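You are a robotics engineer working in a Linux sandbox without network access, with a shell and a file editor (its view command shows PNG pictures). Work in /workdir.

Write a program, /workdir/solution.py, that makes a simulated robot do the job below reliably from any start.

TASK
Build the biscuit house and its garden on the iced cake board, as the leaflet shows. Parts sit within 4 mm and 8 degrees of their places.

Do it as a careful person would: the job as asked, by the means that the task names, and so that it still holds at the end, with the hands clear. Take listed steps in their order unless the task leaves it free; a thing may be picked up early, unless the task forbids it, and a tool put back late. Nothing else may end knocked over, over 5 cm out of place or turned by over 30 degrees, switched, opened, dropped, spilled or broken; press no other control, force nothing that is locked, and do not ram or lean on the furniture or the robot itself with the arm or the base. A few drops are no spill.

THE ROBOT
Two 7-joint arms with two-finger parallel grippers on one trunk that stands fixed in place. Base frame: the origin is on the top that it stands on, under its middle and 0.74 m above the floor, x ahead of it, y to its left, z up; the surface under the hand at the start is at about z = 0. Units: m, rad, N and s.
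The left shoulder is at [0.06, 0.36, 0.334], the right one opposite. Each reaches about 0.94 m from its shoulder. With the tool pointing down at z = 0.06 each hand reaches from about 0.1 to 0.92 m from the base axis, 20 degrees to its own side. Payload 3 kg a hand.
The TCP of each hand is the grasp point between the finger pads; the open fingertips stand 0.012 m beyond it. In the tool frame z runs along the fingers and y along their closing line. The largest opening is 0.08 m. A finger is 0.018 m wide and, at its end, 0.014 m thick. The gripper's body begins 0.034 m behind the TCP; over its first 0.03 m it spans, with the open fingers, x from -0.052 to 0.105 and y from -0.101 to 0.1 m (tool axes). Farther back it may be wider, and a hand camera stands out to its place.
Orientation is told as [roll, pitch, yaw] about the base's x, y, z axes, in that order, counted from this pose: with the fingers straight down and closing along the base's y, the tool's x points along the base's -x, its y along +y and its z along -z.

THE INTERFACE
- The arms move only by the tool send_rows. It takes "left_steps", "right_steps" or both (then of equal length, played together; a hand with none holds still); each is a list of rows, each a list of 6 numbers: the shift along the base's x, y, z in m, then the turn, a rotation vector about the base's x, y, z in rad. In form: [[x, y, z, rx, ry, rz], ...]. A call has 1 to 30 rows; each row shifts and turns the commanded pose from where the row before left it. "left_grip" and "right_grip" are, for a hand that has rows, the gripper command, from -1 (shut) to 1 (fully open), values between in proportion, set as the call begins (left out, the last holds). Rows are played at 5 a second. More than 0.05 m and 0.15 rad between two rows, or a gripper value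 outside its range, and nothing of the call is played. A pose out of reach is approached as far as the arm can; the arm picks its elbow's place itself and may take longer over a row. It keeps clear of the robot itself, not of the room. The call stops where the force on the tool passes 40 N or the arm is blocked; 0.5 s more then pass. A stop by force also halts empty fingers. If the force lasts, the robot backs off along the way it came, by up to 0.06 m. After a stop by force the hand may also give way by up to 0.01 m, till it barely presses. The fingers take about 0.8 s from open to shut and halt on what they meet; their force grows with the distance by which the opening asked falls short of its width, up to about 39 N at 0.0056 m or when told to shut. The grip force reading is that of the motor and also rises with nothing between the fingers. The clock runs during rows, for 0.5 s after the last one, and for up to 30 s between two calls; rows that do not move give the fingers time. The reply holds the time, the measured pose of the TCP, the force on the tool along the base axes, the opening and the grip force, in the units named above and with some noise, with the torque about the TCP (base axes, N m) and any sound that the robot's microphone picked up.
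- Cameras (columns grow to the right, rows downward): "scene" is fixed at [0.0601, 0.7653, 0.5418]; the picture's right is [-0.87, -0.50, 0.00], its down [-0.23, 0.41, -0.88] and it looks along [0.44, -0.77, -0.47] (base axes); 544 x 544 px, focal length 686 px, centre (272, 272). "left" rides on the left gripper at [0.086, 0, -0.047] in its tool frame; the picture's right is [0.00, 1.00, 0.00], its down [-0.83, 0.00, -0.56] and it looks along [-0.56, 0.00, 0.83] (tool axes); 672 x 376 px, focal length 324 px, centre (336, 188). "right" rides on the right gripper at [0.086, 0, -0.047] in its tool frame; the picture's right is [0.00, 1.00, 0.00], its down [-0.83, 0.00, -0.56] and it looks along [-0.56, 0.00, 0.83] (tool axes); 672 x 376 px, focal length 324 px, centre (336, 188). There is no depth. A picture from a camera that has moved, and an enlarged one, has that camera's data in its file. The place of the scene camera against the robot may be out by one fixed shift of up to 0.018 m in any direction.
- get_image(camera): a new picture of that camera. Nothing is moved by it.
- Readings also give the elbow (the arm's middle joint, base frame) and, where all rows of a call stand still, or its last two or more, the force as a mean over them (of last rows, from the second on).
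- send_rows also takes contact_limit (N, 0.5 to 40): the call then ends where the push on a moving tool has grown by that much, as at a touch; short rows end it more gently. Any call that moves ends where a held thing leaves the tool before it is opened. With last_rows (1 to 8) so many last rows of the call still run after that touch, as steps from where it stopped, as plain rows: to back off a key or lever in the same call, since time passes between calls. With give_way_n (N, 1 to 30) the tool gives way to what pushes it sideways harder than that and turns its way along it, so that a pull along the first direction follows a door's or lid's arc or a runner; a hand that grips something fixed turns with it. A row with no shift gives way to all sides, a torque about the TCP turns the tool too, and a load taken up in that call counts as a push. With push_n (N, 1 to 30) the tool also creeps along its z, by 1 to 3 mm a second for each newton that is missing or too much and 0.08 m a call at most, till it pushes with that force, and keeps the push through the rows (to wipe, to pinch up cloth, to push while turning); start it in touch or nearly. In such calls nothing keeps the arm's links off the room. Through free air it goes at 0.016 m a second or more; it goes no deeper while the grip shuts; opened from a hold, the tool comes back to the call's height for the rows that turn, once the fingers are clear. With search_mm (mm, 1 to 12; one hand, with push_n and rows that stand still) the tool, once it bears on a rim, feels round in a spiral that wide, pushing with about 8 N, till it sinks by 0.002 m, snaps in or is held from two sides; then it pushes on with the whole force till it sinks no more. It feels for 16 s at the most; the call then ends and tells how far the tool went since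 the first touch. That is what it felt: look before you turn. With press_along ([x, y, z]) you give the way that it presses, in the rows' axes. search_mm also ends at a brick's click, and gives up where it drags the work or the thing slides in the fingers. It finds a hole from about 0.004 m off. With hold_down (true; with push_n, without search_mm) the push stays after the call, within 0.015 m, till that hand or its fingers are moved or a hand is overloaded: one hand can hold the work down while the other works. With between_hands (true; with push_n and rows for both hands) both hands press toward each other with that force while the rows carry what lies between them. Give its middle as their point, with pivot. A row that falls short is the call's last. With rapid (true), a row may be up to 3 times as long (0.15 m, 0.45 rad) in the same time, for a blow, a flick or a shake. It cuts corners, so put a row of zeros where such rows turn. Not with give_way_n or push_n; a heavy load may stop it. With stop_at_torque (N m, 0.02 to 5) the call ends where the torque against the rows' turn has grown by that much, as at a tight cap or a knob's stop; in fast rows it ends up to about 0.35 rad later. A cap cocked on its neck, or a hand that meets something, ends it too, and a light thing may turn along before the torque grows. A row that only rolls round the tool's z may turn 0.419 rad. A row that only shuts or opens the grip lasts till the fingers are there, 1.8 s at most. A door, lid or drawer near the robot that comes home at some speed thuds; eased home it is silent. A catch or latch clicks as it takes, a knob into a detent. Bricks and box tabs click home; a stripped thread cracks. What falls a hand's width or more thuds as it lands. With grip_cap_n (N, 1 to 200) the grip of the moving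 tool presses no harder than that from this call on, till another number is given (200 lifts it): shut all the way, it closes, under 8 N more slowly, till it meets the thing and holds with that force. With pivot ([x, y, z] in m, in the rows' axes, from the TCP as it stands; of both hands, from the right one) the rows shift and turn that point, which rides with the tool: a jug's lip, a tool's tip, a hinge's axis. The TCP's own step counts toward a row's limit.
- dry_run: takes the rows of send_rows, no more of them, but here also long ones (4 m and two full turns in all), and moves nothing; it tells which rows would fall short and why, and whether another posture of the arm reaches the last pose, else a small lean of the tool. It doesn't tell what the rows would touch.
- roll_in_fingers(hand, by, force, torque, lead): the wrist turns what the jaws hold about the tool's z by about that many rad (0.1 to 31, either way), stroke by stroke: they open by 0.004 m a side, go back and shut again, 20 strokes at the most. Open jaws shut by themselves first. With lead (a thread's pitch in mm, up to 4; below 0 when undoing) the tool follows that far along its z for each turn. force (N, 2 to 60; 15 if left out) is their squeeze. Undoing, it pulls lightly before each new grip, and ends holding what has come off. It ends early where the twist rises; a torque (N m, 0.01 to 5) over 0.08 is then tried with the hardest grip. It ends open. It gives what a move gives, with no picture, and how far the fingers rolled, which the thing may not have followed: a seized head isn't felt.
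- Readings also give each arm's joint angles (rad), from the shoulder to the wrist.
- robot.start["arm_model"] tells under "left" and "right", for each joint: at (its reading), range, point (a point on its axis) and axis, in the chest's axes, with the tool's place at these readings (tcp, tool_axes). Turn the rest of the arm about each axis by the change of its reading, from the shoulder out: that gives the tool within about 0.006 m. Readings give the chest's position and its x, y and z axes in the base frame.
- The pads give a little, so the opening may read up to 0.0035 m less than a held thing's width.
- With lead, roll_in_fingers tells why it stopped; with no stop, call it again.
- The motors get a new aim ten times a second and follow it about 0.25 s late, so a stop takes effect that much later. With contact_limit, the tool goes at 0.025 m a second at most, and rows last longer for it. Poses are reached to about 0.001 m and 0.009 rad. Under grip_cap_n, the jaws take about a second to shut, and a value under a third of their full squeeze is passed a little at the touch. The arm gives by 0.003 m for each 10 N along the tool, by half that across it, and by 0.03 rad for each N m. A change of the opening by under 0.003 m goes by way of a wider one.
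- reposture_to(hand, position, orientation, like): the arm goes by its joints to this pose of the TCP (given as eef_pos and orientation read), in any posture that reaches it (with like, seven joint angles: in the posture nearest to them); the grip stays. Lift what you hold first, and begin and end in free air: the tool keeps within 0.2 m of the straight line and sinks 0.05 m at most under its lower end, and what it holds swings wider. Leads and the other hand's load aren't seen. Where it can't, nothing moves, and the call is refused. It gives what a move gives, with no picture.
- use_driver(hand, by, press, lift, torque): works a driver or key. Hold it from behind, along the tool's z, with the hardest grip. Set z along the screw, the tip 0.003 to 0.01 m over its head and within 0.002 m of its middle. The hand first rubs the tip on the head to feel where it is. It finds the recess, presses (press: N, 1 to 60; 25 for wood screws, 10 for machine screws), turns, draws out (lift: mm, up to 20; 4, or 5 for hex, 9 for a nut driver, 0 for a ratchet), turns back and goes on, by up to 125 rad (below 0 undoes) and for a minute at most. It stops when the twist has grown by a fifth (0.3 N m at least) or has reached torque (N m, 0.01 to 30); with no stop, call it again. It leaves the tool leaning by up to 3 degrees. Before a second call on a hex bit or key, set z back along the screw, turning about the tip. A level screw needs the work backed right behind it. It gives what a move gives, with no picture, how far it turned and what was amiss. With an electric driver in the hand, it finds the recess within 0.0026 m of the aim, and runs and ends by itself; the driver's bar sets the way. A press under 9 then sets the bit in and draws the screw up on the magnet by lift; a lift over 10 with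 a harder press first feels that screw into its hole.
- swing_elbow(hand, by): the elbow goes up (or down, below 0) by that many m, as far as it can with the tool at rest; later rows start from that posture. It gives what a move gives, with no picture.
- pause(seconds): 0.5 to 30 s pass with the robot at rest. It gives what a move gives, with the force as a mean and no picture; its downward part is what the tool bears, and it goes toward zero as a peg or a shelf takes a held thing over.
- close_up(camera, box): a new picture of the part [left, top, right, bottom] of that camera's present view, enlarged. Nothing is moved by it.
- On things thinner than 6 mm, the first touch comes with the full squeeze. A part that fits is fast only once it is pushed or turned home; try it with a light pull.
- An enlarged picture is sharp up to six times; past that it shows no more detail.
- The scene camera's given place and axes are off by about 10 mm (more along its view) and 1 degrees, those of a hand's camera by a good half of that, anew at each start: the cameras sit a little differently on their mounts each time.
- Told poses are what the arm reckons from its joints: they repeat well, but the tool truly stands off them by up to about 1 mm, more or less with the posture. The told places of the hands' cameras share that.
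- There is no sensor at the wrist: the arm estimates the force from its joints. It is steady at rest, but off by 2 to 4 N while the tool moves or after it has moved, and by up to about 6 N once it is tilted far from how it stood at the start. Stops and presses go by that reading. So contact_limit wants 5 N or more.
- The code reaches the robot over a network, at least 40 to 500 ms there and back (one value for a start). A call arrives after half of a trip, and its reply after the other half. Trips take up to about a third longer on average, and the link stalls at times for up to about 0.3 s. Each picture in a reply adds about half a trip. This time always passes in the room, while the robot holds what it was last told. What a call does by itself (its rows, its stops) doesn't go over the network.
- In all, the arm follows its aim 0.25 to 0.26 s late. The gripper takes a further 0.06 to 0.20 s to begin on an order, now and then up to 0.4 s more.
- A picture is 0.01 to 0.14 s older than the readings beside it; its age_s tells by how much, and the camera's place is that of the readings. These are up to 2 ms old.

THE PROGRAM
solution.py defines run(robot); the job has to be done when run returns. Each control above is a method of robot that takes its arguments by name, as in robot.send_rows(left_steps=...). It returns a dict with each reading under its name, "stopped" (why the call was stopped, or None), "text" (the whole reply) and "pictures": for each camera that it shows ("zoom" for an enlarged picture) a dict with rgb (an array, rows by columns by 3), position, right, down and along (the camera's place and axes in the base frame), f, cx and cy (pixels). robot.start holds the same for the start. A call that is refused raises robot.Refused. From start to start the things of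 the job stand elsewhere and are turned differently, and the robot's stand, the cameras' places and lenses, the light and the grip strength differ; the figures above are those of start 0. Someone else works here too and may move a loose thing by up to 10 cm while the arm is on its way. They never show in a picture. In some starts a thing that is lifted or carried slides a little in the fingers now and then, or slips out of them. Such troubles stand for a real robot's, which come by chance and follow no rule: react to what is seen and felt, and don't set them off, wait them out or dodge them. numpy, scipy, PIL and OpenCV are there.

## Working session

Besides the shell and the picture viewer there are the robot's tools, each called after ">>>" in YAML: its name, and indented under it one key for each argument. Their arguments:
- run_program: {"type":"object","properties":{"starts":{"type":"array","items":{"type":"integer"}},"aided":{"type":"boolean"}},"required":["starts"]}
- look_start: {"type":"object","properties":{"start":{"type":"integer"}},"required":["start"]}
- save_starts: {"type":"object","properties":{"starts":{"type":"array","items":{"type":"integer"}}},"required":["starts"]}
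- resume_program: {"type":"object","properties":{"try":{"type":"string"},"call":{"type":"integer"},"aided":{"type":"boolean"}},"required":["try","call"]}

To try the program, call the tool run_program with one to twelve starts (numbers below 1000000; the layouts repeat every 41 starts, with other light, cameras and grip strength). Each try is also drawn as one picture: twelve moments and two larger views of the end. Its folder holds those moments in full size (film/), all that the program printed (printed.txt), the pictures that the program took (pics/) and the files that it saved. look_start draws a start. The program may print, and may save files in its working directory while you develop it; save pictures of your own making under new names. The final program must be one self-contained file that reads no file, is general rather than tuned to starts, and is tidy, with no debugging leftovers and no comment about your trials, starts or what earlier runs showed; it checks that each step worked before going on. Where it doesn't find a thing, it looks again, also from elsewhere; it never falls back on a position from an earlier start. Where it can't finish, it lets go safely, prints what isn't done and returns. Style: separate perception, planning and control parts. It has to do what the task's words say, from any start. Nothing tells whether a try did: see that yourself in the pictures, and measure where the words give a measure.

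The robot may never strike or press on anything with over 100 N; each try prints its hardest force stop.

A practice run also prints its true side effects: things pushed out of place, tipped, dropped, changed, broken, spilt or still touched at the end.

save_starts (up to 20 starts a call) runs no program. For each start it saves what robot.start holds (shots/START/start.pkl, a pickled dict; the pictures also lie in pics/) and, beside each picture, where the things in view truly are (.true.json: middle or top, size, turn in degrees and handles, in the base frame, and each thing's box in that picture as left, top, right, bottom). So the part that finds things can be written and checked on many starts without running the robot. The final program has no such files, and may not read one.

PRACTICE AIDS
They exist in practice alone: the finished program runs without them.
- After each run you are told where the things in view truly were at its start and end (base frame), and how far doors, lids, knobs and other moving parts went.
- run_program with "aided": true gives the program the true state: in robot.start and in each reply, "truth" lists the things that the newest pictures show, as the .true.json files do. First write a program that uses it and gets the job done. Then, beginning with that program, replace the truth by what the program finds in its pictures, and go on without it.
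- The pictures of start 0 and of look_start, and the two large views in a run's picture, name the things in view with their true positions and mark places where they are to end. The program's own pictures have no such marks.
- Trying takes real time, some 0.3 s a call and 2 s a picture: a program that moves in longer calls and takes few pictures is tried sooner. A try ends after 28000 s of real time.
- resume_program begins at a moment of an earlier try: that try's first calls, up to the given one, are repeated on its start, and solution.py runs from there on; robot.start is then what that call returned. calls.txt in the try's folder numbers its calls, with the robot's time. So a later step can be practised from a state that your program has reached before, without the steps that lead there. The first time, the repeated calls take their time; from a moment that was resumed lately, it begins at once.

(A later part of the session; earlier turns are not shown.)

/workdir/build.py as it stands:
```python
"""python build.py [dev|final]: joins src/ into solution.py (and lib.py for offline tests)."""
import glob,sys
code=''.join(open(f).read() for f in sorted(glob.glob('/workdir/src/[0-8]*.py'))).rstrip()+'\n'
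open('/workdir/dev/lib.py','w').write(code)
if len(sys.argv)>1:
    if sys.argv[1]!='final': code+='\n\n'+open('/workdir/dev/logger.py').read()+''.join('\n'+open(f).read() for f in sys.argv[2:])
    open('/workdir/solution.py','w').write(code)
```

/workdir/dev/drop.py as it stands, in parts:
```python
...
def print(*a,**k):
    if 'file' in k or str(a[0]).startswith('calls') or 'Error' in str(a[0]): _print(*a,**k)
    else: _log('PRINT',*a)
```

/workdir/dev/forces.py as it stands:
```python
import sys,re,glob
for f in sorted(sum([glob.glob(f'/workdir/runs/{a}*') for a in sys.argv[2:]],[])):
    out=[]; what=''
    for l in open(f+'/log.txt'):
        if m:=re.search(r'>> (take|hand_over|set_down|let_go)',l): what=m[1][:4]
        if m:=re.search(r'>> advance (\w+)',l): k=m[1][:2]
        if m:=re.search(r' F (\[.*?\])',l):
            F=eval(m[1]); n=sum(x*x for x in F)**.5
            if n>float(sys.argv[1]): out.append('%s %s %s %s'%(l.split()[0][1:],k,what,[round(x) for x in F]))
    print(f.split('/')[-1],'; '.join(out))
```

>>> run_program:
  starts: [318,321,322,323,324,325,326]

```text
start 318: the program ran to its end; ended at 1486 s after 676 calls; force stops 0; side effects: none; picture: runs/038_start318/film.png
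truly, at the start (base frame, m): biscuit wall middle [0.24, 0.185, 0.039], turned -90.0 degrees; biscuit roof middle [0.332, 0.185, 0.045], turned -90.0 degrees; biscuit gable middle [0.424, 0.185, 0.06], turned -90.0 degrees; biscuit fence middle [0.36, -0.34, 0.027], turned -90.0 degrees; short tree half middle [0.415, -0.34, 0.034], turned -90.0 degrees; tall tree half middle [0.47, -0.34, 0.048], turned -90.0 degrees; biscuit wall middle [0.286, 0.185, 0.039], turned -90.0 degrees; biscuit roof middle [0.378, 0.185, 0.045], turned -90.0 degrees; biscuit gable middle [0.47, 0.185, 0.06], turned -90.0 degrees; biscuit fence middle [0.36, -0.445, 0.027], turned -90.0 degrees; short tree half middle [0.415, -0.445, 0.034], turned -90.0 degrees; tall tree half middle [0.47, -0.445, 0.048], turned -90.0 degrees; biscuit door middle [0.305, -0.34, 0.032], turned -90.0 degrees; biscuit chimney middle [0.544, -0.238, 0.021], turned 87.0 degrees; yellow gumdrop middle [0.33, -0.517, 0.01], turned 95.0 degrees; purple gumdrop middle [0.269, -0.368, 0.02], turned -130.0 degrees
truly, at the end (base frame, m): biscuit wall middle [0.39, -0.085, 0.052], turned 180.0 degrees; biscuit roof middle [0.39, -0.015, 0.101], turned -180.0 degrees; biscuit gable middle [0.347, -0.045, 0.073], turned -90.0 degrees; biscuit fence middle [0.257, 0.009, 0.04], turned -90.0 degrees; short tree half middle [0.35, -0.22, 0.047], turned -90.0 degrees; tall tree half middle [0.423, -0.17, 0.061], turned -1.0 degrees; biscuit wall middle [0.39, -0.005, 0.052], turned 180.0 degrees; biscuit roof middle [0.39, -0.075, 0.101], turned 0.0 degrees; biscuit gable middle [0.435, -0.045, 0.073], turned -90.0 degrees; biscuit fence middle [0.256, -0.1, 0.04], turned 90.0 degrees; short tree half middle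 [0.423, -0.169, 0.047], turned -91.0 degrees; tall tree half middle [0.35, -0.219, 0.061], turned 180.0 degrees; biscuit door middle [0.326, -0.045, 0.045], turned 89.0 degrees; biscuit chimney middle [0.39, -0.045, 0.137], turned 90.0 degrees; yellow gumdrop middle [0.321, -0.145, 0.033], turned -116.0 degrees; purple gumdrop middle [0.271, -0.183, 0.033], turned -92.0 degrees
At the orange gumdrop: it has slid in the fingers.
At the purple gumdrop: the purple gumdrop is not where it was.
The house and its garden are built.
calls 637 views 170 clock 1485.9 cpu 252 MB 575

start 321: the program ran to its end; ended at 1613 s after 724 calls; force stops 0; side effects: none; picture: runs/038_start321/film.png
truly, at the start (base frame, m): biscuit wall middle [0.24, 0.085, 0.039], turned -90.0 degrees; biscuit roof middle [0.332, 0.085, 0.045], turned -90.0 degrees; biscuit gable middle [0.424, 0.085, 0.06], turned -90.0 degrees; biscuit fence middle [0.36, -0.44, 0.027], turned -90.0 degrees; short tree half middle [0.415, -0.44, 0.034], turned -90.0 degrees; tall tree half middle [0.47, -0.44, 0.048], turned -90.0 degrees; biscuit wall middle [0.286, 0.085, 0.039], turned -90.0 degrees; biscuit roof middle [0.378, 0.085, 0.045], turned -90.0 degrees; biscuit gable middle [0.47, 0.085, 0.06], turned -90.0 degrees; biscuit fence middle [0.36, -0.545, 0.027], turned -90.0 degrees; short tree half middle [0.415, -0.545, 0.034], turned -90.0 degrees; tall tree half middle [0.47, -0.545, 0.048], turned -90.0 degrees; biscuit door middle [0.305, -0.44, 0.032], turned -90.0 degrees; biscuit chimney middle [0.251, -0.508, 0.031], turned -141.0 degrees; yellow gumdrop middle [0.199, -0.485, 0.01], turned -66.0 degrees; purple gumdrop middle [0.222, -0.638, 0.01], turned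 59.0 degrees
truly, at the end (base frame, m): biscuit wall middle [0.39, -0.106, 0.052], turned -180.0 degrees; biscuit roof middle [0.39, -0.115, 0.101], turned -180.0 degrees; biscuit gable middle [0.346, -0.146, 0.073], turned -90.0 degrees; biscuit fence middle [0.258, -0.089, 0.04], turned -89.0 degrees; short tree half middle [0.35, -0.319, 0.047], turned -89.0 degrees; tall tree half middle [0.424, -0.27, 0.061], turned 1.0 degrees; biscuit wall middle [0.39, -0.185, 0.052], turned -180.0 degrees; biscuit roof middle [0.39, -0.175, 0.101], turned 0.0 degrees; biscuit gable middle [0.434, -0.145, 0.073], turned -90.0 degrees; biscuit fence middle [0.257, -0.2, 0.04], turned 90.0 degrees; short tree half middle [0.424, -0.27, 0.047], turned -91.0 degrees; tall tree half middle [0.351, -0.319, 0.061], turned -179.0 degrees; biscuit door middle [0.326, -0.146, 0.045], turned 90.0 degrees; biscuit chimney middle [0.39, -0.145, 0.137], turned -90.0 degrees; yellow gumdrop middle [0.32, -0.245, 0.033], turned 174.0 degrees; purple gumdrop middle [0.27, -0.283, 0.033], turned 59.0 degrees
At the roof: it has slid in the fingers.
At the purple gumdrop: the purple gumdrop is not where it was.
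The house and its garden are built.
calls 683 views 170 clock 1613.3 cpu 188 MB 548

start 322: the program ran to its end; ended at 1292 s after 621 calls; force stops 0; side effects: none; picture: runs/038_start322/film.png
truly, at the start (base frame, m): biscuit wall middle [0.24, 0.285, 0.039], turned -90.0 degrees; biscuit roof middle [0.332, 0.285, 0.045], turned -90.0 degrees; biscuit gable middle [0.424, 0.285, 0.06], turned -90.0 degrees; biscuit fence middle [0.36, -0.24, 0.027], turned -90.0 degrees; short tree half middle [0.415, -0.24, 0.034], turned -90.0 degrees; tall tree half middle [0.47, -0.24, 0.048], turned -90.0 degrees; biscuit wall middle [0.286, 0.285, 0.039], turned -90.0 degrees; biscuit roof middle [0.378, 0.285, 0.045], turned -90.0 degrees; biscuit gable middle [0.47, 0.285, 0.06], turned -90.0 degrees; biscuit fence middle [0.36, -0.345, 0.027], turned -90.0 degrees; short tree half middle [0.415, -0.345, 0.034], turned -90.0 degrees; tall tree half middle [0.47, -0.345, 0.048], turned -90.0 degrees; biscuit door middle [0.305, -0.24, 0.032], turned -90.0 degrees; biscuit chimney middle [0.258, -0.388, 0.031], turned -86.0 degrees; yellow gumdrop middle [0.512, -0.367, 0.01], turned 21.0 degrees; purple gumdrop middle [0.397, -0.456, 0.009], turned 22.0 degrees
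truly, at the end (base frame, m): biscuit wall middle [0.391, 0.095, 0.052], turned 180.0 degrees; biscuit roof middle [0.389, 0.025, 0.101], turned 1.0 degrees; biscuit gable middle [0.434, 0.055, 0.073], turned 90.0 degrees; biscuit fence middle [0.258, 0.11, 0.04], turned -90.0 degrees; short tree half middle [0.424, -0.07, 0.047], turned 90.0 degrees; tall tree half middle [0.423, -0.07, 0.061], turned 0.0 degrees; biscuit wall middle [0.39, 0.015, 0.052], turned -180.0 degrees; biscuit roof middle [0.39, 0.084, 0.101], turned -179.0 degrees; biscuit gable middle [0.346, 0.054, 0.073], turned -90.0 degrees; biscuit fence middle [0.257, 0.0, 0.04], turned 90.0 degrees; short tree half middle [0.35, -0.119, 0.047], turned -90.0 degrees; tall tree half middle [0.35, -0.119, 0.061], turned 179.0 degrees; biscuit door middle [0.326, 0.056, 0.045], turned 91.0 degrees; biscuit chimney middle [0.39, 0.055, 0.137], turned 91.0 degrees; yellow gumdrop middle [0.32, -0.045, 0.033], turned -47.0 degrees; purple gumdrop middle [0.27, -0.083, 0.033], turned 61.0 degrees
The house and its garden are built.
calls 585 views 155 clock 1291.6 cpu 124 MB 471

start 323: the program ran to its end; ended at 1446 s after 611 calls; force stops 0; side effects: none; picture: runs/038_start323/film.png
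truly, at the start (base frame, m): biscuit wall middle [0.24, 0.285, 0.039], turned -90.0 degrees; biscuit roof middle [0.332, 0.285, 0.045], turned -90.0 degrees; biscuit gable middle [0.424, 0.285, 0.06], turned -90.0 degrees; biscuit fence middle [0.36, -0.24, 0.027], turned -90.0 degrees; short tree half middle [0.415, -0.24, 0.034], turned -90.0 degrees; tall tree half middle [0.47, -0.24, 0.048], turned -90.0 degrees; biscuit wall middle [0.286, 0.285, 0.039], turned -90.0 degrees; biscuit roof middle [0.378, 0.285, 0.045], turned -90.0 degrees; biscuit gable middle [0.47, 0.285, 0.06], turned -90.0 degrees; biscuit fence middle [0.36, -0.345, 0.027], turned -90.0 degrees; short tree half middle [0.415, -0.345, 0.034], turned -90.0 degrees; tall tree half middle [0.47, -0.345, 0.048], turned -90.0 degrees; biscuit door middle [0.305, -0.24, 0.032], turned -90.0 degrees; biscuit chimney middle [0.434, -0.443, 0.021], turned 15.0 degrees; yellow gumdrop middle [0.191, 0.016, 0.01], turned 135.0 degrees; orange gumdrop middle [0.294, -0.297, 0.02], turned 135.0 degrees
truly, at the end (base frame, m): biscuit wall middle [0.39, 0.095, 0.052], turned 180.0 degrees; biscuit roof middle [0.39, 0.025, 0.101], turned 0.0 degrees; biscuit gable middle [0.434, 0.056, 0.073], turned 90.0 degrees; biscuit fence middle [0.258, 0.11, 0.04], turned -90.0 degrees; short tree half middle [0.423, -0.07, 0.047], turned 91.0 degrees; tall tree half middle [0.423, -0.07, 0.061], turned 1.0 degrees; biscuit wall middle [0.391, 0.015, 0.052], turned -180.0 degrees; biscuit roof middle [0.391, 0.086, 0.102], turned 180.0 degrees; biscuit gable middle [0.346, 0.056, 0.073], turned -90.0 degrees; biscuit fence middle [0.257, 0.001, 0.04], turned 90.0 degrees; short tree half middle [0.35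, -0.12, 0.047], turned -89.0 degrees; tall tree half middle [0.35, -0.121, 0.061], turned 180.0 degrees; biscuit door middle [0.326, 0.055, 0.045], turned 90.0 degrees; biscuit chimney middle [0.39, 0.056, 0.138], turned 90.0 degrees; yellow gumdrop middle [0.32, -0.044, 0.033], turned -179.0 degrees; purple gumdrop middle [0.27, -0.082, 0.033], turned -58.0 degrees
At the fence: it has slid in the fingers.
The house and its garden are built.
calls 576 views 149 clock 1445.3 cpu 104 MB 535

start 324: the program ran to its end; ended at 1566 s after 743 calls; force stops 0; side effects: none; picture: runs/038_start324/film.png
truly, at the start (base frame, m): biscuit wall middle [0.24, 0.285, 0.039], turned -90.0 degrees; biscuit roof middle [0.332, 0.285, 0.045], turned -90.0 degrees; biscuit gable middle [0.424, 0.285, 0.06], turned -90.0 degrees; biscuit fence middle [0.36, -0.24, 0.027], turned -90.0 degrees; short tree half middle [0.415, -0.24, 0.034], turned -90.0 degrees; tall tree half middle [0.47, -0.24, 0.048], turned -90.0 degrees; biscuit wall middle [0.286, 0.285, 0.039], turned -90.0 degrees; biscuit roof middle [0.378, 0.285, 0.045], turned -90.0 degrees; biscuit gable middle [0.47, 0.285, 0.06], turned -90.0 degrees; biscuit fence middle [0.36, -0.345, 0.027], turned -90.0 degrees; short tree half middle [0.415, -0.345, 0.034], turned -90.0 degrees; tall tree half middle [0.47, -0.345, 0.048], turned -90.0 degrees; biscuit door middle [0.305, -0.24, 0.032], turned -90.0 degrees; biscuit chimney middle [0.157, -0.23, 0.021], turned -81.0 degrees; yellow gumdrop middle [0.324, -0.196, 0.02], turned -98.0 degrees; purple gumdrop middle [0.181, -0.234, 0.01], turned -117.0 degrees
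truly, at the end (base frame, m): biscuit wall middle [0.39, 0.095, 0.052], turned -180.0 degrees; biscuit roof middle [0.39, 0.025, 0.102], turned 0.0 degrees; biscuit gable middle [0.434, 0.055, 0.073], turned 91.0 degrees; biscuit fence middle [0.257, 0.11, 0.04], turned -90.0 degrees; short tree half middle [0.423, -0.071, 0.047], turned -91.0 degrees; tall tree half middle [0.422, -0.07, 0.061], turned 180.0 degrees; biscuit wall middle [0.391, 0.016, 0.052], turned -180.0 degrees; biscuit roof middle [0.39, 0.085, 0.101], turned 0.0 degrees; biscuit gable middle [0.346, 0.055, 0.073], turned -90.0 degrees; biscuit fence middle [0.256, -0.001, 0.04], turned -90.0 degrees; short tree half middle [0.35, -0.12, 0.047], turned -90.0 degrees; tall tree half middle [0.35, -0.119, 0.061], turned -180.0 degrees; biscuit door middle [0.326, 0.055, 0.045], turned 90.0 degrees; biscuit chimney middle [0.392, 0.054, 0.138], turned 90.0 degrees; yellow gumdrop middle [0.32, -0.045, 0.033], turned -148.0 degrees; purple gumdrop middle [0.27, -0.083, 0.033], turned 117.0 degrees
At the tall tree half: it has slid in the fingers.
At the fence: it slipped out of the fingers.
At the purple gumdrop: the purple gumdrop is not where it was.
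The house and its garden are built.
calls 702 views 189 clock 1566.4 cpu 180 MB 513

start 325: the program ran to its end; ended at 1355 s after 649 calls; force stops 0; side effects: none; picture: runs/038_start325/film.png
truly, at the start (base frame, m): biscuit wall middle [0.24, 0.285, 0.039], turned -90.0 degrees; biscuit roof middle [0.332, 0.285, 0.045], turned -90.0 degrees; biscuit gable middle [0.424, 0.285, 0.06], turned -90.0 degrees; biscuit fence middle [0.36, -0.24, 0.027], turned -90.0 degrees; short tree half middle [0.415, -0.24, 0.034], turned -90.0 degrees; tall tree half middle [0.47, -0.24, 0.048], turned -90.0 degrees; biscuit wall middle [0.286, 0.285, 0.039], turned -90.0 degrees; biscuit roof middle [0.378, 0.285, 0.045], turned -90.0 degrees; biscuit gable middle [0.47, 0.285, 0.06], turned -90.0 degrees; biscuit fence middle [0.36, -0.345, 0.027], turned -90.0 degrees; short tree half middle [0.415, -0.345, 0.034], turned -90.0 degrees; tall tree half middle [0.47, -0.345, 0.048], turned -90.0 degrees; biscuit door middle [0.305, -0.24, 0.032], turned -90.0 degrees; biscuit chimney middle [0.561, -0.314, 0.021], turned 55.0 degrees; yellow gumdrop middle [0.201, -0.087, 0.01], turned -155.0 degrees; purple gumdrop middle [0.433, -0.456, 0.009], turned -178.0 degrees
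truly, at the end (base frame, m): biscuit wall middle [0.39, 0.095, 0.052], turned -180.0 degrees; biscuit roof middle [0.39, 0.025, 0.101], turned 0.0 degrees; biscuit gable middle [0.434, 0.055, 0.073], turned 90.0 degrees; biscuit fence middle [0.257, 0.111, 0.04], turned -90.0 degrees; short tree half middle [0.423, -0.07, 0.047], turned 91.0 degrees; tall tree half middle [0.423, -0.071, 0.061], turned -1.0 degrees; biscuit wall middle [0.39, 0.015, 0.052], turned -180.0 degrees; biscuit roof middle [0.39, 0.085, 0.101], turned 0.0 degrees; biscuit gable middle [0.346, 0.055, 0.073], turned -90.0 degrees; biscuit fence middle [0.256, 0.0, 0.04], turned 90.0 degrees; short tree half middle [0.351, -0.119, 0.047], turned -90.0 degrees; tall tree half middle [0.349, -0.12, 0.061], turned -180.0 degrees; biscuit door middle [0.326, 0.055, 0.045], turned 92.0 degrees; biscuit chimney middle [0.39, 0.055, 0.137], turned 90.0 degrees; yellow gumdrop middle [0.319, -0.045, 0.033], turned -56.0 degrees; purple gumdrop middle [0.27, -0.083, 0.033], turned -177.0 degrees
The house and its garden are built.
calls 613 views 162 clock 1354.9 cpu 138 MB 573

start 326: the program ran to its end; ended at 1421 s after 662 calls; force stops 0; side effects: none; picture: runs/038_start326/film.png
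truly, at the start (base frame, m): biscuit wall middle [0.24, 0.285, 0.039], turned -90.0 degrees; biscuit roof middle [0.332, 0.285, 0.045], turned -90.0 degrees; biscuit gable middle [0.424, 0.285, 0.06], turned -90.0 degrees; biscuit fence middle [0.36, -0.24, 0.027], turned -90.0 degrees; short tree half middle [0.415, -0.24, 0.034], turned -90.0 degrees; tall tree half middle [0.47, -0.24, 0.048], turned -90.0 degrees; biscuit wall middle [0.286, 0.285, 0.039], turned -90.0 degrees; biscuit roof middle [0.378, 0.285, 0.045], turned -90.0 degrees; biscuit gable middle [0.47, 0.285, 0.06], turned -90.0 degrees; biscuit fence middle [0.36, -0.345, 0.027], turned -90.0 degrees; short tree half middle [0.415, -0.345, 0.034], turned -90.0 degrees; tall tree half middle [0.47, -0.345, 0.048], turned -90.0 degrees; biscuit door middle [0.305, -0.24, 0.032], turned -90.0 degrees; biscuit chimney middle [0.545, -0.217, 0.021], turned 8.0 degrees; yellow gumdrop middle [0.547, -0.262, 0.009], turned -86.0 degrees; purple gumdrop middle [0.356, -0.417, 0.01], turned -153.0 degrees
truly, at the end (base frame, m): biscuit wall middle [0.39, 0.095, 0.052], turned -180.0 degrees; biscuit roof middle [0.39, 0.025, 0.101], turned 0.0 degrees; biscuit gable middle [0.434, 0.055, 0.073], turned 90.0 degrees; biscuit fence middle [0.256, 0.109, 0.04], turned -90.0 degrees; short tree half middle [0.424, -0.07, 0.047], turned 90.0 degrees; tall tree half middle [0.423, -0.07, 0.061], turned 0.0 degrees; biscuit wall middle [0.389, 0.015, 0.052], turned 180.0 degrees; biscuit roof middle [0.39, 0.085, 0.101], turned -180.0 degrees; biscuit gable middle [0.346, 0.055, 0.073], turned -90.0 degrees; biscuit fence middle [0.257, 0.0, 0.04], turned 90.0 degrees; short tree half middle [0.349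, -0.12, 0.047], turned -90.0 degrees; tall tree half middle [0.351, -0.12, 0.061], turned 179.0 degrees; biscuit door middle [0.327, 0.055, 0.045], turned 90.0 degrees; biscuit chimney middle [0.39, 0.054, 0.138], turned -90.0 degrees; yellow gumdrop middle [0.32, -0.046, 0.033], turned 24.0 degrees; purple gumdrop middle [0.27, -0.083, 0.033], turned 118.0 degrees
The house and its garden are built.
calls 626 views 164 clock 1420.4 cpu 177 MB 534
```

```bash
cd /workdir && python build.py final; python dev/forces.py 14 038 031; grep -ho "'stopped': '[^']*'" runs/03[18]*/log.txt | sed 's/[0-9.]\+/N/g' | sort | uniq -c | sort -rn | head; python - <<'E'
import json,glob
# structure of the try with the force stop: one letter per call, with durations of rows
L=[l.split() for l in open('/workdir/runs/037_start318/calls.txt')]
out='';prev=0
for n,t,_,c in L:
    t=float(t); d=t-prev; prev=t
    if c=='dry_run': out+='\n%s D'%n
    elif c=='send_rows': out+=' %.1f'%d
    elif c=='reposture_to': out+='r'
    else: out+='v'
print(out)
E
```

```text
031_start200 
031_start201 
031_start202 
031_start203 
031_start204 
031_start205 
031_start210 
038_start318 
038_start321 
038_start322 
038_start323 
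038_start324 
038_start325 
038_start326 
 2.8vvrrvrvrvrvrvrvrrrrvrvrvrvrvrvrvrrvrrvrvrrvrvrrrrvrrrvrvrvrvrvrrvrrrrvv 5.0rrrr
78 Dv 6.7 1.8 3.4 3.0rrr
87 Dvrrv 2.3 2.6 2.0 3.4vvrrv 1.8rrrr
106 Dv 6.7 2.0 3.2 3.0rrr
115 Dvrv 2.3 2.6 1.8 3.4vvrrrv 5.0r
131 Dv 6.7 1.8 3.2 4.4r
138 Dvrv 2.3 6.6 1.8 2.2 3.4vvrrv 1.8r
154 Dv 6.6 1.8 3.2 4.4rr
162 Dvrrv 3.1 6.6 1.8 1.8 3.4vvrrrv 2.4rr
181 Dv 6.6 1.8 3.4 3.2rrr
190 Dvrvrvrv 2.6 2.6 2.1 3.4vvrrrrv 2.4rr
212 Dv 6.6 2.0 3.3 3.2rrr
221 Dvrv 2.3 2.6 1.8 3.4vvrrv 3.3rr
237 Dv 6.7 2.0 3.2 3.0rrrrrr
249 Dvrv 2.3 2.9 2.3 3.4vvrrrrrrvrvrv 3.5rrrrr
276 Dv 6.7 1.8 3.8 2.2rr
284 Dvrv 3.1 3.2 1.6 3.4vvrrrv 3.2rrrr
303 Dv 6.7 1.8 3.4 3.0rr
311 Dvrrv 2.3 2.6 1.6 3.4vvrrv 2.4rrr
329 Dv 6.7 2.0 3.4 3.2r
336 Dvrrv 2.3 2.6 1.6 3.4vvrrrv 2.0rrr
355 Dv 6.7 2.0 3.4 4.0rr
363 Dvrrv 2.3 6.6 2.2 3.4vvrrrv 2.0rrr
382 Dv 6.7 2.0 3.2 4.0r
389 Dvrv 2.3 6.6 1.6 3.4vvrrrv 2.0rrr
407 Dv 6.7 2.0 3.4 3.2rrr
416 Dvrrv 2.3 2.6 1.6 3.4vvrrrrv 2.1r
434 Dv 6.7 2.0 3.2 3.2rrr
443 Dvrrv 2.3 2.6 1.6 3.4vvrrrvrvrrrrrrv 32.0rrrrrr
474 Dv 6.6 2.0 6.8 2.2rrrrrrr
487 Dvrrvrr
494 Dvrv 2.3 2.1 1.5 3.5vvrrrrrvrvrvrrrrrrvrv 7.2r
525 Dv 6.7 1.8 3.8 2.2rrrrr
536 Dvrrv 2.3 2.3 2.4 3.4vvrrrvrrvrv 3.5r
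558 Dv 6.7 1.8 4.0 2.2rrrr
568 Dvrrrvrrrrv 2.3 2.0 1.6 3.4vvrrrvrvrv 5.4rr
596 Dv 6.7 1.8 4.4 2.4rrr
605 Dvrv 2.3 2.0 1.6 3.6vvrrrvrvrvrrrvrrvrrvrrvrvrvrrvrvrvrrvrr
```

```bash
cd /workdir && n=$(grep -n ">> advance orange" runs/038_start318/log.txt | head -1 | cut -d: -f1); sed -n "$n,+62p" runs/038_start318/log.txt | grep -v "view\|BOARD" | cut -c1-235 | sed -n '10,45p'; ls runs/037_start318/pics | grep json | awk -F_ '$1>490 && $1<560' | tr '\n' ' '
```

```text
[435 955s cpu75 m321]   repost right [-0.64 -1.14 -0.09  2.74 -0.14  1.57 -1.89] dq 0.02 [ 0.7  0.8 -0.3] w 0.013 
[436 957s cpu75 m321]   repost right [-0.62 -0.61 -0.27  2.82 -0.    1.49 -2.89] dq 0.02 [ 0.1  0.8 -0.5] w 0.013 
[437 958s cpu75 m321]   repost right [-0.54 -0.16 -0.33  2.91  0.07  0.9  -3.  ] dq 0.01 [ 0.2  0.9 -0.4] w 0.013 
[438 958s cpu76 m321] fit_resting orange gumdrop [ 166.  -421.5   -0.1] [ 0.   0.  12.5] sup 1.00 n 107 rough 0.19 doubt 0.55
[438 958s cpu164 m335] >> take right [ 166.  -421.5   -0.1] [ 0.   0.  -3.3] grip [ 5.  2. 18.] tool [   0.  -26. -172.] q [-0.4  0.6  0.3  2.7  2.4 -0.4  0.5]
[439 990s cpu164 m335]   rows right 4 [0. 0. 0. 0. 0. 0.] {'grip_cap_n': 15, 'right_grip': 0.88} -> [0.2209, -0.5174, 0.109] [-0.002, -0.541, 2.094] F [-0.8, -0.4, 0.1] w 0.075 0.0 
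[439 990s cpu164 m335] >> come_to right [ 180.2 -444.1   16.6] [   0.  -26. -172.] goal [ 172.4 -445.2   -0.1] [  0.    0.  -10.3]
[440 993s cpu165 m335]   repost right [-1.14  0.02  0.19  2.89 -0.15  1.04 -2.61] dq 0.20 [-0.   0.9 -0.2] w 0.075 
[441 995s cpu165 m335]   repost right [-1.06  0.05  0.44  2.88  0.56  0.56 -1.8 ] dq 0.01 [ 0.1  0.7 -0. ] w 0.075 
[442 997s cpu165 m335]   repost right [-1.19  0.07  0.88  2.89  1.26  0.08 -0.99] dq 0.11 [-0.5  0.6 -0.5] w 0.075 
[443 999s cpu165 m335]   repost right [-0.9   0.13  0.7   2.81  1.93 -0.17 -0.46] dq 0.04 [-1.1  0.2  0.2] w 0.075 
[444 1000s cpu165 m335]   repost right [-0.72  0.2   0.63  2.74  2.59 -0.43  0.09] dq 0.01 [-0.7  0.9  0. ] w 0.075 
[445 1002s cpu165 m335]   repost right [-0.59  0.45  0.44  2.75  2.48 -0.52  0.37] dq 0.01 [-0.7  0.9  0.2] w 0.075 
[447 1007s cpu165 m335]   rows right 23 [  0.7  -0.9 -40.2  -3.9   1.3  -1. ] {'contact_limit': 7} -> [0.1805, -0.4446, 0.0171] [0.002, -0.447, -3.002] F [0.4, 0.2, 1.8] w 0.075 0.1 
[448 1014s cpu165 m335]   rows right 9 [0. 0. 0. 0. 0. 0.] {'grip_cap_n': 5, 'right_grip': -1.0} -> [0.1806, -0.4445, 0.0175] [0.002, -0.445, -3.0] F [-0.2, -0.2, 0.9] w 0.0164 4.6 
[449 1016s cpu165 m335]   rows right 8 [ 0.4  0.  38.8  2.   0.1 -3.7] {} -> [0.18, -0.4442, 0.0562] [0.004, -0.445, -3.009] F [0.2, -1.0, 0.8] w 0.0164 4.5 
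[449 1016s cpu166 m335] >> come_to right [354.7  91.5  30.8] [ -0. -15. -90.] goal [354.7  87.4  11.7] [  3.5 -10.   71.1]
[450 1019s cpu166 m335]   repost right [-0.79  0.28  1.02  2.75  2.7  -0.42  0.32] dq 0.01 [-0.8  0.3  0.1] w 0.0164 
[450 1019s cpu166 m335] REFUSED it found no way there; nothing moved [-0.778  0.276  1.012  2.744  2.7   -0.421  0.314] [-0.44  0.26  0.88  2.56  1.96 -0.02 -0.64]
[451 1020s cpu166 m335]   repost right [-0.61  0.27  0.95  2.65  2.33 -0.22 -0.16] dq 0.05 [-1.   0.3 -0.3] w 0.0164 
[452 1022s cpu166 m335]   repost right [-0.44  0.26  0.88  2.56  1.96 -0.02 -0.64] dq 0.07 [-1.2  0.4 -0.4] w 0.0164 
[453 1026s cpu166 m335]   repost right [-0.11  0.25  0.75  2.38  1.22  0.38 -1.59] dq 0.02 [-1.2  0.2 -0. ] w 0.0164 
[454 1028s cpu166 m335]   repost right [ 0.23  0.24  0.62  2.2   0.49  0.77 -2.54] dq 0.03 [-1.5  0.2 -0.2] w 0.0164 
[455 1030s cpu166 m335]   repost right [ 0.57  0.22  0.49  2.02 -0.25  1.17 -3.5 ] dq 0.02 [-1.3  0.5  0.1] w 0.0164 
[456 1032s cpu166 m335]   repost right [ 0.65  0.51  0.38  2.06 -0.43  0.87 -3.38] dq 0.03 [-1.1  0.  -0.2] w 0.0164 
[458 1038s cpu170 m335]   repost left [ 0.33 -0.46  0.06  2.03 -0.    1.48 -1.44] dq 0.02 [ 0.1  0.6 -0.3] w 0.013 
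[459 1041s cpu170 m335]   repost left [ 0.58  0.13  0.11  1.62 -0.01  1.4  -2.98] dq 0.03 [ 0.9  1.  -0.1] w 0.013 
[460 1041s cpu170 m335] track orange gumdrop [120, 121] [353.9  82.   61.9] [ 3.1 -9.1 71.4] sup 1.00 n 39 rough 0.12 doubt 0.93 moved [-4.8 -1.9  0.4] [-0.4  1.   0.1]
[460 1041s cpu170 m335] !! advance it has slid in the fingers
[460 1041s cpu170 m335] >> advance orange gumdrop 3
[460 1041s cpu171 m335] >> come_to right [185.6  85.5  21.2] [  0. -15. 180.] goal [176.3  85.3   1.6] [  3.1  -9.1 -18.8]
[461 1045s cpu171 m335]   repost left [ 0.32 -0.46  0.07  2.03 -0.01  1.48 -1.44] dq 0.01 [ 0.   1.3 -0.1] w 0.013 
[462 1048s cpu171 m335]   repost left [ 0.1  -1.05  0.    2.45  0.    1.55  0.1 ] dq 0.01 [ 0.1  1.2 -0.2] w 0.013 
[463 1050s cpu171 m335]   repost right [ 0.65  0.15  0.59  2.46  0.27  0.66 -2.13] dq 0.04 [-1.5  0.1 -0.3] w 0.0164 
[464 1052s cpu171 m335]   repost right [ 0.71  0.35  0.51  2.45  0.16  0.48 -2.09] dq 0.01 [-1.3 -0.6 -0.4] w 0.0164 
[466 1069s cpu186 m335]   repost left [ 0.37 -1.15 -0.44  1.74  0.05  1.73 -0.57] dq 0.01 [ 0.1  1.2 -0.1] w 0.013 
496_zoom.json 499_zoom.json 504_zoom.json 505_zoom.json 509_left.json 511_zoom.json 519_zoom.json 528_zoom.json 542_zoom.json 545_zoom.json 549_zoom.json 551_zoom.json 557_zoom.json 558_zoom.json 
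```

```bash
cd /workdir && cat > solution.py <<'E'
def run(robot):
    s = robot.start
    print(s.get("stopped"), {k: v for k, v in s.items() if k.endswith(("pos", "force", "width"))})
E
sed -n 536,545p runs/037_start318/calls.txt | tr '\n' ';'
```

```text
536 1131.8 s dry_run;537 1131.9 s close_up;538 1135.4 s reposture_to;539 1137.7 s reposture_to;540 1137.8 s close_up;541 1140.1 s send_rows;542 1142.4 s send_rows;543 1144.8 s send_rows;544 1148.2 s send_rows;545 1148.2 s close_up;
```

>>> resume_program:
  try: "037_start318"
  call: 543

```text
start 318: the program ran to its end; ended at 1145 s after 0 calls; force stops 1, the hardest at 40 N; side effects: none; picture: runs/039_start318/film.png
truly, at the start (base frame, m): biscuit wall middle [0.24, 0.185, 0.039], turned -90.0 degrees; biscuit roof middle [0.332, 0.185, 0.045], turned -90.0 degrees; biscuit gable middle [0.424, 0.185, 0.06], turned -90.0 degrees; biscuit fence middle [0.36, -0.34, 0.027], turned -90.0 degrees; short tree half middle [0.415, -0.34, 0.034], turned -90.0 degrees; tall tree half middle [0.47, -0.34, 0.048], turned -90.0 degrees; biscuit wall middle [0.286, 0.185, 0.039], turned -90.0 degrees; biscuit roof middle [0.378, 0.185, 0.045], turned -90.0 degrees; biscuit gable middle [0.47, 0.185, 0.06], turned -90.0 degrees; biscuit fence middle [0.36, -0.445, 0.027], turned -90.0 degrees; short tree half middle [0.415, -0.445, 0.034], turned -90.0 degrees; tall tree half middle [0.47, -0.445, 0.048], turned -90.0 degrees; biscuit door middle [0.305, -0.34, 0.032], turned -90.0 degrees; biscuit chimney middle [0.544, -0.238, 0.021], turned 87.0 degrees; yellow gumdrop middle [0.33, -0.517, 0.01], turned 95.0 degrees; purple gumdrop middle [0.269, -0.368, 0.02], turned -130.0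 degrees
truly, at the end (base frame, m): biscuit wall middle [0.39, -0.085, 0.052], turned -180.0 degrees; biscuit roof middle [0.39, -0.015, 0.101], turned 0.0 degrees; biscuit gable middle [0.346, -0.046, 0.073], turned -90.0 degrees; biscuit fence middle [0.257, 0.01, 0.04], turned -90.0 degrees; biscuit roof middle [0.39, -0.076, 0.101], turned 0.0 degrees; biscuit gable middle [0.435, -0.045, 0.073], turned -90.0 degrees; biscuit fence middle [0.257, -0.1, 0.04], turned 90.0 degrees; biscuit door middle [0.326, -0.045, 0.045], turned 89.0 degrees; biscuit chimney middle [0.39, -0.046, 0.137], turned 90.0 degrees; yellow gumdrop middle [0.32, -0.145, 0.033], turned -69.0 degrees; purple gumdrop middle [0.269, -0.368, 0.02], turned -130.0 degrees; orange gumdrop middle [0.444, 0.085, 0.02], turned -106.0 degrees; iced cake board middle [0.355, -0.104, 0.021], turned -90.0 degrees; biscuit rack board middle [0.355, -0.105, 0.011], turned -90.0 degrees; biscuit house leaflet middle [0.62, 0.085, 0.133], turned -90.0 degrees
None {'left_eef_pos': [0.4698, -0.0578, 0.2118], 'left_ft_force': [-2.7, 0.7, 0.1], 'left_mean force': [-2.7, 0.81, 0.02], 'left_gripper_width': 0.013, 'left_finger_force': 0.1, 'right_eef_pos': [0.3209, -0.1445, 0.0448], 'right_ft_force': [-0.5, 0.1, 0.3], 'right_mean force': [-0.36, 0.28, 0.22], 'right_gripper_width': 0.0264, 'right_finger_force': 0.1}
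```

```bash
cd /workdir && python build.py final; python - <<'E'
import json,glob,os
def load(r):
    L=[l.split() for l in open(f'/workdir/runs/{r}/calls.txt')]; prev=0; o=[]
    for n,t,_,c in L: o.append((int(n),c,round(float(t)-prev,1))); prev=float(t)
    return o
for r in ('037_start318','038_start318'):
    print(' '.join('%s%.1f'%(c[0],d) if c[0] in 'rs' else c[0].upper()+(str(n) if c[0]=='d' else '') for n,c,d in load(r)[:135]))
# picture counter against call number
a=load('037_start318'); v=[n for n,c,d in a if c in('get_image','close_up')]
p=sorted(int(os.path.basename(f).split('_')[0]) for f in glob.glob('/workdir/runs/037_start318/pics/*.json')); p=[x for x in p if x>0]
print(len(v),len(p)); last=0
for n,k in zip(v,p):
    if k-n!=last: print((n,k-n),end=' '); last=k-n
E
```

```text
s2.8 G C r1.7 r1.4 C r1.9 C r2.9 C r1.8 C r4.5 C r1.9 C r2.2 r1.8 r1.8 r1.7 G r1.5 C r3.2 C r1.8 C r5.2 C r2.1 C r8.1 G r6.9 r1.4 G r1.6 r1.3 G r2.6 G r4.5 r1.1 G r2.8 G r3.3 r3.0 r2.3 r1.5 G r2.6 r2.6 r2.0 G r4.7 G r6.1 G r2.4 G r1.3 G r2.5 r1.2 G r22.9 r1.7 r2.1 r2.0 G G s5.0 r1.9 r1.9 r2.2 r2.1 D78 C s6.7 s1.8 s3.4 s3.0 r1.1 r2.1 r1.1 D87 C r2.9 r2.5 C s2.3 s2.6 s2.0 s3.4 C C r2.7 r5.0 G s1.8 r1.9 r1.9 r2.0 r2.1 D106 C s6.7 s2.0 s3.2 s3.0 r1.1 r2.4 r1.0 D115 C r4.7 C s2.3 s2.6 s1.8 s3.4 C C r1.9 r1.9 r5.1 G s5.0 r3.4 D131 C s6.7 s1.8 s3.2
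s2.8 G C r1.8 r1.4 C r1.9 C r2.8 C r1.8 C r4.6 C r2.0 C r2.1 r1.9 r1.8 r1.7 G r1.6 C r3.1 C r1.8 C r5.3 C r2.0 C r8.1 G r6.9 r1.4 G r1.5 r1.4 G r2.5 G r4.6 r1.1 G r2.9 G r3.3 r3.0 r2.4 r1.4 G r2.8 r2.4 r2.0 G r4.7 G r6.1 G r2.3 G r1.3 G r2.5 r1.0 G r27.8 r1.8 r2.0 r2.7 G G s5.0 r2.7 r2.0 r2.0 r2.0 D78 C s6.7 s2.0 s3.4 s3.0 r1.2 r2.1 r1.1 D87 C r3.8 r2.4 C s2.4 s2.6 s2.5 s3.4 C C r2.7 r5.1 G s1.9 r2.1 r2.6 r2.2 r2.0 D106 C s6.7 s1.8 s3.4 s3.2 r1.2 r2.3 r1.1 D115 C r4.6 C s2.4 s2.6 s1.8 s3.3 C C r2.0 r1.9 r5.1 G s5.0 r3.5 D131 C s6.7 s2.0 s3.5
166 166
(6, 1) (12, 2) (14, 3) (21, 4) (23, 5) (27, 6) (29, 7) (33, 8) (36, 9) (41, 10) (44, 11) (51, 13) (55, 14) (57, 15) (59, 16) (66, 17) (71, 18) (79, 20) (88, 22) (96, 23) (100, 24) (107, 25) (116, 27) (123, 28) (128, 29) (139, 30) (141, 31) (147, 32) (163, 33) (166, 34) (177, 35) (191, 36) (195, 37) (208, 38) (222, 39) (229, 40) (250, 41) (257, 42) (277, 43) (292, 44) (312, 45) (330, 46) (345, 47) (364, 48) (383, 49) (397, 50) (420, 51) (444, 52) (466, 53) (488, 54) (502, 55) (526, 56) (553, 57) (583, 58) (606, 59) (637, 60) 
```

```bash
cd /workdir && python - <<'E'
def load(r):
    L=[l.split() for l in open(f'/workdir/runs/{r}/calls.txt')]; prev=0; o=[]
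    for n,t,_,c in L: o.append((int(n),c,round(float(t)-prev,1))); prev=float(t)
    return o
S=[' '.join('%s%.1f'%(c[0],d) if c[0] in 'r' else c[0].upper()+(str(n) if c[0]=='d' else '') for n,c,d in load(r)[130:545]).replace('S S','SS').replace('S S','SS').split('D') for r in ('037_start318','038_start318')]
for a,b in zip(*S):
    sig=lambda s:[x[0] for x in s.split()[1:]]
    if sig(a)!=sig(b): print('A',a); print('B',b)
E
```

```text
A 162 C r3.1 r2.5 C SSSSS C C r2.7 r2.5 r2.7 G S r1.6 r2.1 
B 162 C r3.1 r2.5 C SSSSS C C r2.7 r2.5 r2.7 G S r2.5 
A 212 C SSSS r2.6 r2.4 r1.3 
B 211 C SSSS r1.6 r2.6 
A 284 C r2.6 C SSSS C C r2.6 r1.8 r1.8 G S r1.9 r1.9 r2.1 r2.1 
B 282 C r3.1 r2.3 C SSSS C C r2.6 r4.8 G S r1.9 r1.9 r2.1 r2.1 
A 311 C r3.5 r1.7 C SSSS C C r2.6 r2.5 G S r2.1 r1.9 r2.6 
B 309 C r3.6 r1.6 C SSSS C C r2.7 r2.2 r2.0 G S r1.9 r2.6 r2.6 
A 355 C SSSS r2.9 r1.3 
B 354 C SSSS r2.0 
A 443 C r3.1 r2.7 C SSSS C C r2.9 r2.7 r6.3 G r4.4 C r4.4 r2.1 r1.5 r2.7 r3.2 r1.7 C S r3.2 r1.6 r2.1 r1.7 r1.8 r2.1 
B 442 C r3.1 r2.7 C SSSS C C r3.0 r2.7 r6.3 G r4.5 C r4.0 r2.3 r1.5 r1.3 r3.1 r2.2 r1.6 C S r2.7 r1.8 r1.9 r1.7 r1.7 r1.2 
A 487 C r5.9 r1.4 C r4.9 r1.6 
B 486 C r6.3 r2.9 C r3.6 r2.9 r2.7 r1.1 
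A 494 C r6.6 C SSSS C C r3.4 r2.2 r1.7 r1.8 r5.0 G r3.5 C r7.2 C r4.6 r3.1 r3.1 r3.1 r3.0 r1.8 C r8.4 C S r4.7 
B 495 C r17.0 r2.4 r2.4 r1.3 C SSSS C C r3.3 r2.3 r3.5 r2.2 r2.4 r1.5 G r3.5 C r7.4 C r4.7 r3.1 r3.1 r3.1 r3.0 r1.8 C r13.4 r2.6 r2.2 C S r3.1 
A 525 C SSSS r3.4 r1.7 r1.6 r1.6 r1.6 
B 532 C SSSS r3.0 r1.9 r1.8 r1.6 r1.9 r1.8 
A 536 C r3.5 r2.3 C SSSS C
B 544 C
```

```bash
cd /workdir && python - <<'E'
import json,glob,os,numpy as np
def views(r):
    L=[l.split() for l in open(f'/workdir/runs/{r}/calls.txt')]; v=[int(l[0]) for l in L if l[3] in('get_image','close_up')]
    fs=sorted((int(os.path.basename(f).split('_')[0]),f) for f in glob.glob(f'/workdir/runs/{r}/pics/*.json')); fs=[f for f in fs if f[0]>0]
    return [(n,k,json.load(open(f))) for n,(k,f) in zip(v,fs)]
A,B=views('037_start318'),views('038_start318')
for (n,k,a),(m,_,b) in zip(A,B):
    d=np.linalg.norm(np.subtract(a['position'],b['position']))*1e3
    if d>1.2 and n<545: print(n,k,m,round(d,1),a['position'],np.round(a['along'],2),'roll',round(a['right'][2],3))
E
```

```text
2 2 2 1.4 [0.3277, 0.0306, 0.4435] [ 0.1  -0.01 -1.  ] roll -0.006
3 3 3 1.3 [0.3279, 0.0304, 0.4434] [ 0.09 -0.   -1.  ] roll -0.005
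21 25 21 1.5 [0.3384, -0.1023, 0.281] [ 0.08  0.02 -1.  ] roll -0.003
31 38 31 1.3 [0.2854, 0.0312, 0.2358] [ 0.29 -0.5  -0.82] roll 0.002
79 99 79 1.3 [0.2407, 0.1002, 0.1712] [-0.    0.56 -0.83] roll 0.003
97 120 97 2.1 [0.3063, -0.0845, 0.1879] [ 0.56  0.   -0.83] roll -0.0
116 143 116 1.8 [0.3055, -0.0039, 0.1757] [ 0.56 -0.   -0.83] roll -0.005
124 152 124 1.5 [0.3068, -0.0039, 0.1899] [ 0.56  0.   -0.83] roll 0.004
139 169 139 1.4 [0.4334, 0.0416, 0.2574] [ 0.01 -0.56 -0.83] roll 0.006
141 172 141 2.0 [0.6464, -0.2567, 0.4167] [-0.54  0.54 -0.64] roll 0.005
148 180 148 2.0 [0.6463, -0.2569, 0.4168] [-0.54  0.54 -0.64] roll 0.005
151 183 151 1.4 [0.324, -0.1038, 0.3822] [ 0.09 -0.   -1.  ] roll -0.005
163 196 163 1.4 [0.3464, 0.0427, 0.2568] [-0.   -0.57 -0.82] roll -0.004
172 206 172 1.8 [0.3448, 0.0424, 0.2233] [ 0.   -0.57 -0.82] roll 0.005
191 227 190 1.4 [0.3742, -0.0424, 0.1907] [-0.08 -0.01 -1.  ] roll 0.007
195 232 194 1.7 [0.3861, -0.2648, 0.2922] [-0.2   0.74 -0.64] roll 0.004
197 234 196 1.7 [0.4126, -0.1915, 0.3443] [-0.29  0.49 -0.82] roll 0.001
202 239 201 1.9 [0.3357, -0.0438, 0.1961] [-0.05 -0.01 -1.  ] roll 0.008
203 240 202 1.6 [0.4122, -0.1922, 0.3442] [-0.29  0.5  -0.82] roll 0.001
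208 246 207 1.3 [0.3247, -0.1037, 0.3818] [ 0.09 -0.   -1.  ] roll -0.004
222 261 220 171.0 [0.3047, -0.0702, 0.2049] [ 0.56  0.63 -0.53] roll 0.765
224 263 222 48.9 [0.4757, 0.1374, 0.6337] [-0.17 -0.3  -0.94] roll -0.001
229 269 227 171.6 [0.3044, -0.123, 0.1913] [ 0.57  0.64 -0.52] roll 0.774
230 270 228 48.9 [0.4758, 0.1371, 0.6339] [-0.17 -0.3  -0.94] roll -0.001
250 291 248 2.0 [0.3506, -0.0007, 0.2192] [ 0.19 -0.76 -0.63] roll 0.771
252 293 250 1.8 [0.4229, -0.2021, 0.3456] [-0.15  0.55 -0.82] roll 0.002
258 300 256 1.7 [0.4228, -0.2023, 0.3456] [-0.15  0.56 -0.82] roll 0.002
269 311 267 1.6 [0.621, -0.2374, 0.2362] [-0.35 -0.   -0.94] roll 0.003
285 328 283 2.2 [0.3915, -0.1305, 0.2657] [-0.01  0.56 -0.83] roll 0.006
287 330 286 369.8 [0.2394, 0.2149, 0.4498] [ 0.38 -0.67 -0.64] roll -0.001
292 336 291 369.4 [0.2394, 0.2147, 0.4497] [ 0.38 -0.67 -0.64] roll -0.002
293 337 292 2.2 [0.3903, -0.1299, 0.2751] [ 0.    0.55 -0.83] roll -0.001
304 348 302 1.2 [0.4125, -0.5306, 0.1651] [ 0.02  0.56 -0.83] roll -0.024
312 357 310 1.6 [0.4238, -0.2543, 0.1701] [-0.    0.56 -0.83] roll -0.0
337 383 336 1.2 [0.3515, -0.2669, 0.2019] [-0.01  0.07 -1.  ] roll 0.006
346 393 345 1.8 [0.3512, -0.2318, 0.2066] [-0.    0.05 -1.  ] roll 0.0
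356 403 355 209.2 [0.4696, -0.4962, 0.2078] [ 0.01  0.33 -0.94] roll -0.01
364 412 362 2.6 [0.3548, -0.1685, 0.2502] [ 0.34 -0.   -0.94] roll -0.003
372 420 370 1.3 [0.4983, 0.117, 0.1956] [-0.25 -0.95 -0.17] roll -0.004
373 421 371 1.6 [0.3734, -0.1687, 0.2234] [ 0.34 -0.   -0.94] roll -0.005
383 432 381 106.0 [0.4697, -0.4241, 0.1844] [ 0.01  0.56 -0.83] roll -0.008
390 439 388 2.3 [0.2655, -0.2189, 0.2259] [ 0.56 -0.   -0.83] roll -0.004
398 448 397 2.1 [0.2655, -0.2194, 0.203] [ 0.56 -0.01 -0.83] roll -0.004
417 467 416 1.4 [0.2585, -0.0365, 0.1915] [-0.01  0.07 -1.  ] roll 0.007
420 471 419 1.3 [0.5277, 0.2837, 0.1615] [-0.7  -0.7  -0.17] roll -0.002
425 476 424 1.4 [0.5276, 0.2839, 0.1617] [-0.7  -0.7  -0.17] roll -0.002
447 499 446 1.6 [0.5298, -0.0974, 0.2199] [-0.91 -0.01 -0.42] roll 0.003
452 504 451 1.6 [0.2565, -0.2413, 0.1387] [ 0.    0.77 -0.64] roll -0.003
453 505 452 1.8 [0.53, -0.0978, 0.2198] [-0.91 -0.   -0.42] roll 0.004
459 511 458 1.2 [0.3459, -0.3171, 0.1058] [-0.78 -0.46 -0.42] roll -0.001
475 528 475 130.0 [0.1889, -0.4423, 0.1557] [-0.11 -0.02 -0.99] roll -0.001
488 542 487 153.7 [0.3547, 0.0446, 0.1635] [-0.    0.07 -1.  ] roll 0.0
491 545 490 641.5 [0.4527, 0.4588, 0.1386] [-0.25 -0.95 -0.17] roll -0.002
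495 549 496 202.1 [0.4699, 0.0609, 0.1638] [-0.05  0.05 -1.  ] roll -0.0
497 551 501 853.1 [0.6084, 0.13, 0.316] [-0.56 -0.15 -0.82] roll 0.002
502 557 506 852.8 [0.6083, 0.1302, 0.316] [-0.55 -0.15 -0.82] roll 0.002
503 558 507 157.2 [0.4452, 0.0859, 0.1723] [-0.06  0.06 -1.  ] roll -0.0
522 577 529 375.2 [0.4793, -0.3686, 0.1052] [-0.64 -0.64 -0.42] roll 0.005
526 582 533 8.4 [0.3322, -0.5591, 0.1538] [-0.    0.25 -0.97] roll 0.003
537 593 545 47.9 [0.3047, -0.0808, 0.1672] [ 0.06 -0.25 -0.97] roll -0.007
```

```bash
cd /workdir && cmp solution.py /tmp/final_v035.py && python build.py dev; ls runs/039_start318
```

```text
calls.txt
film
film.png
printed.txt
solution.py
```

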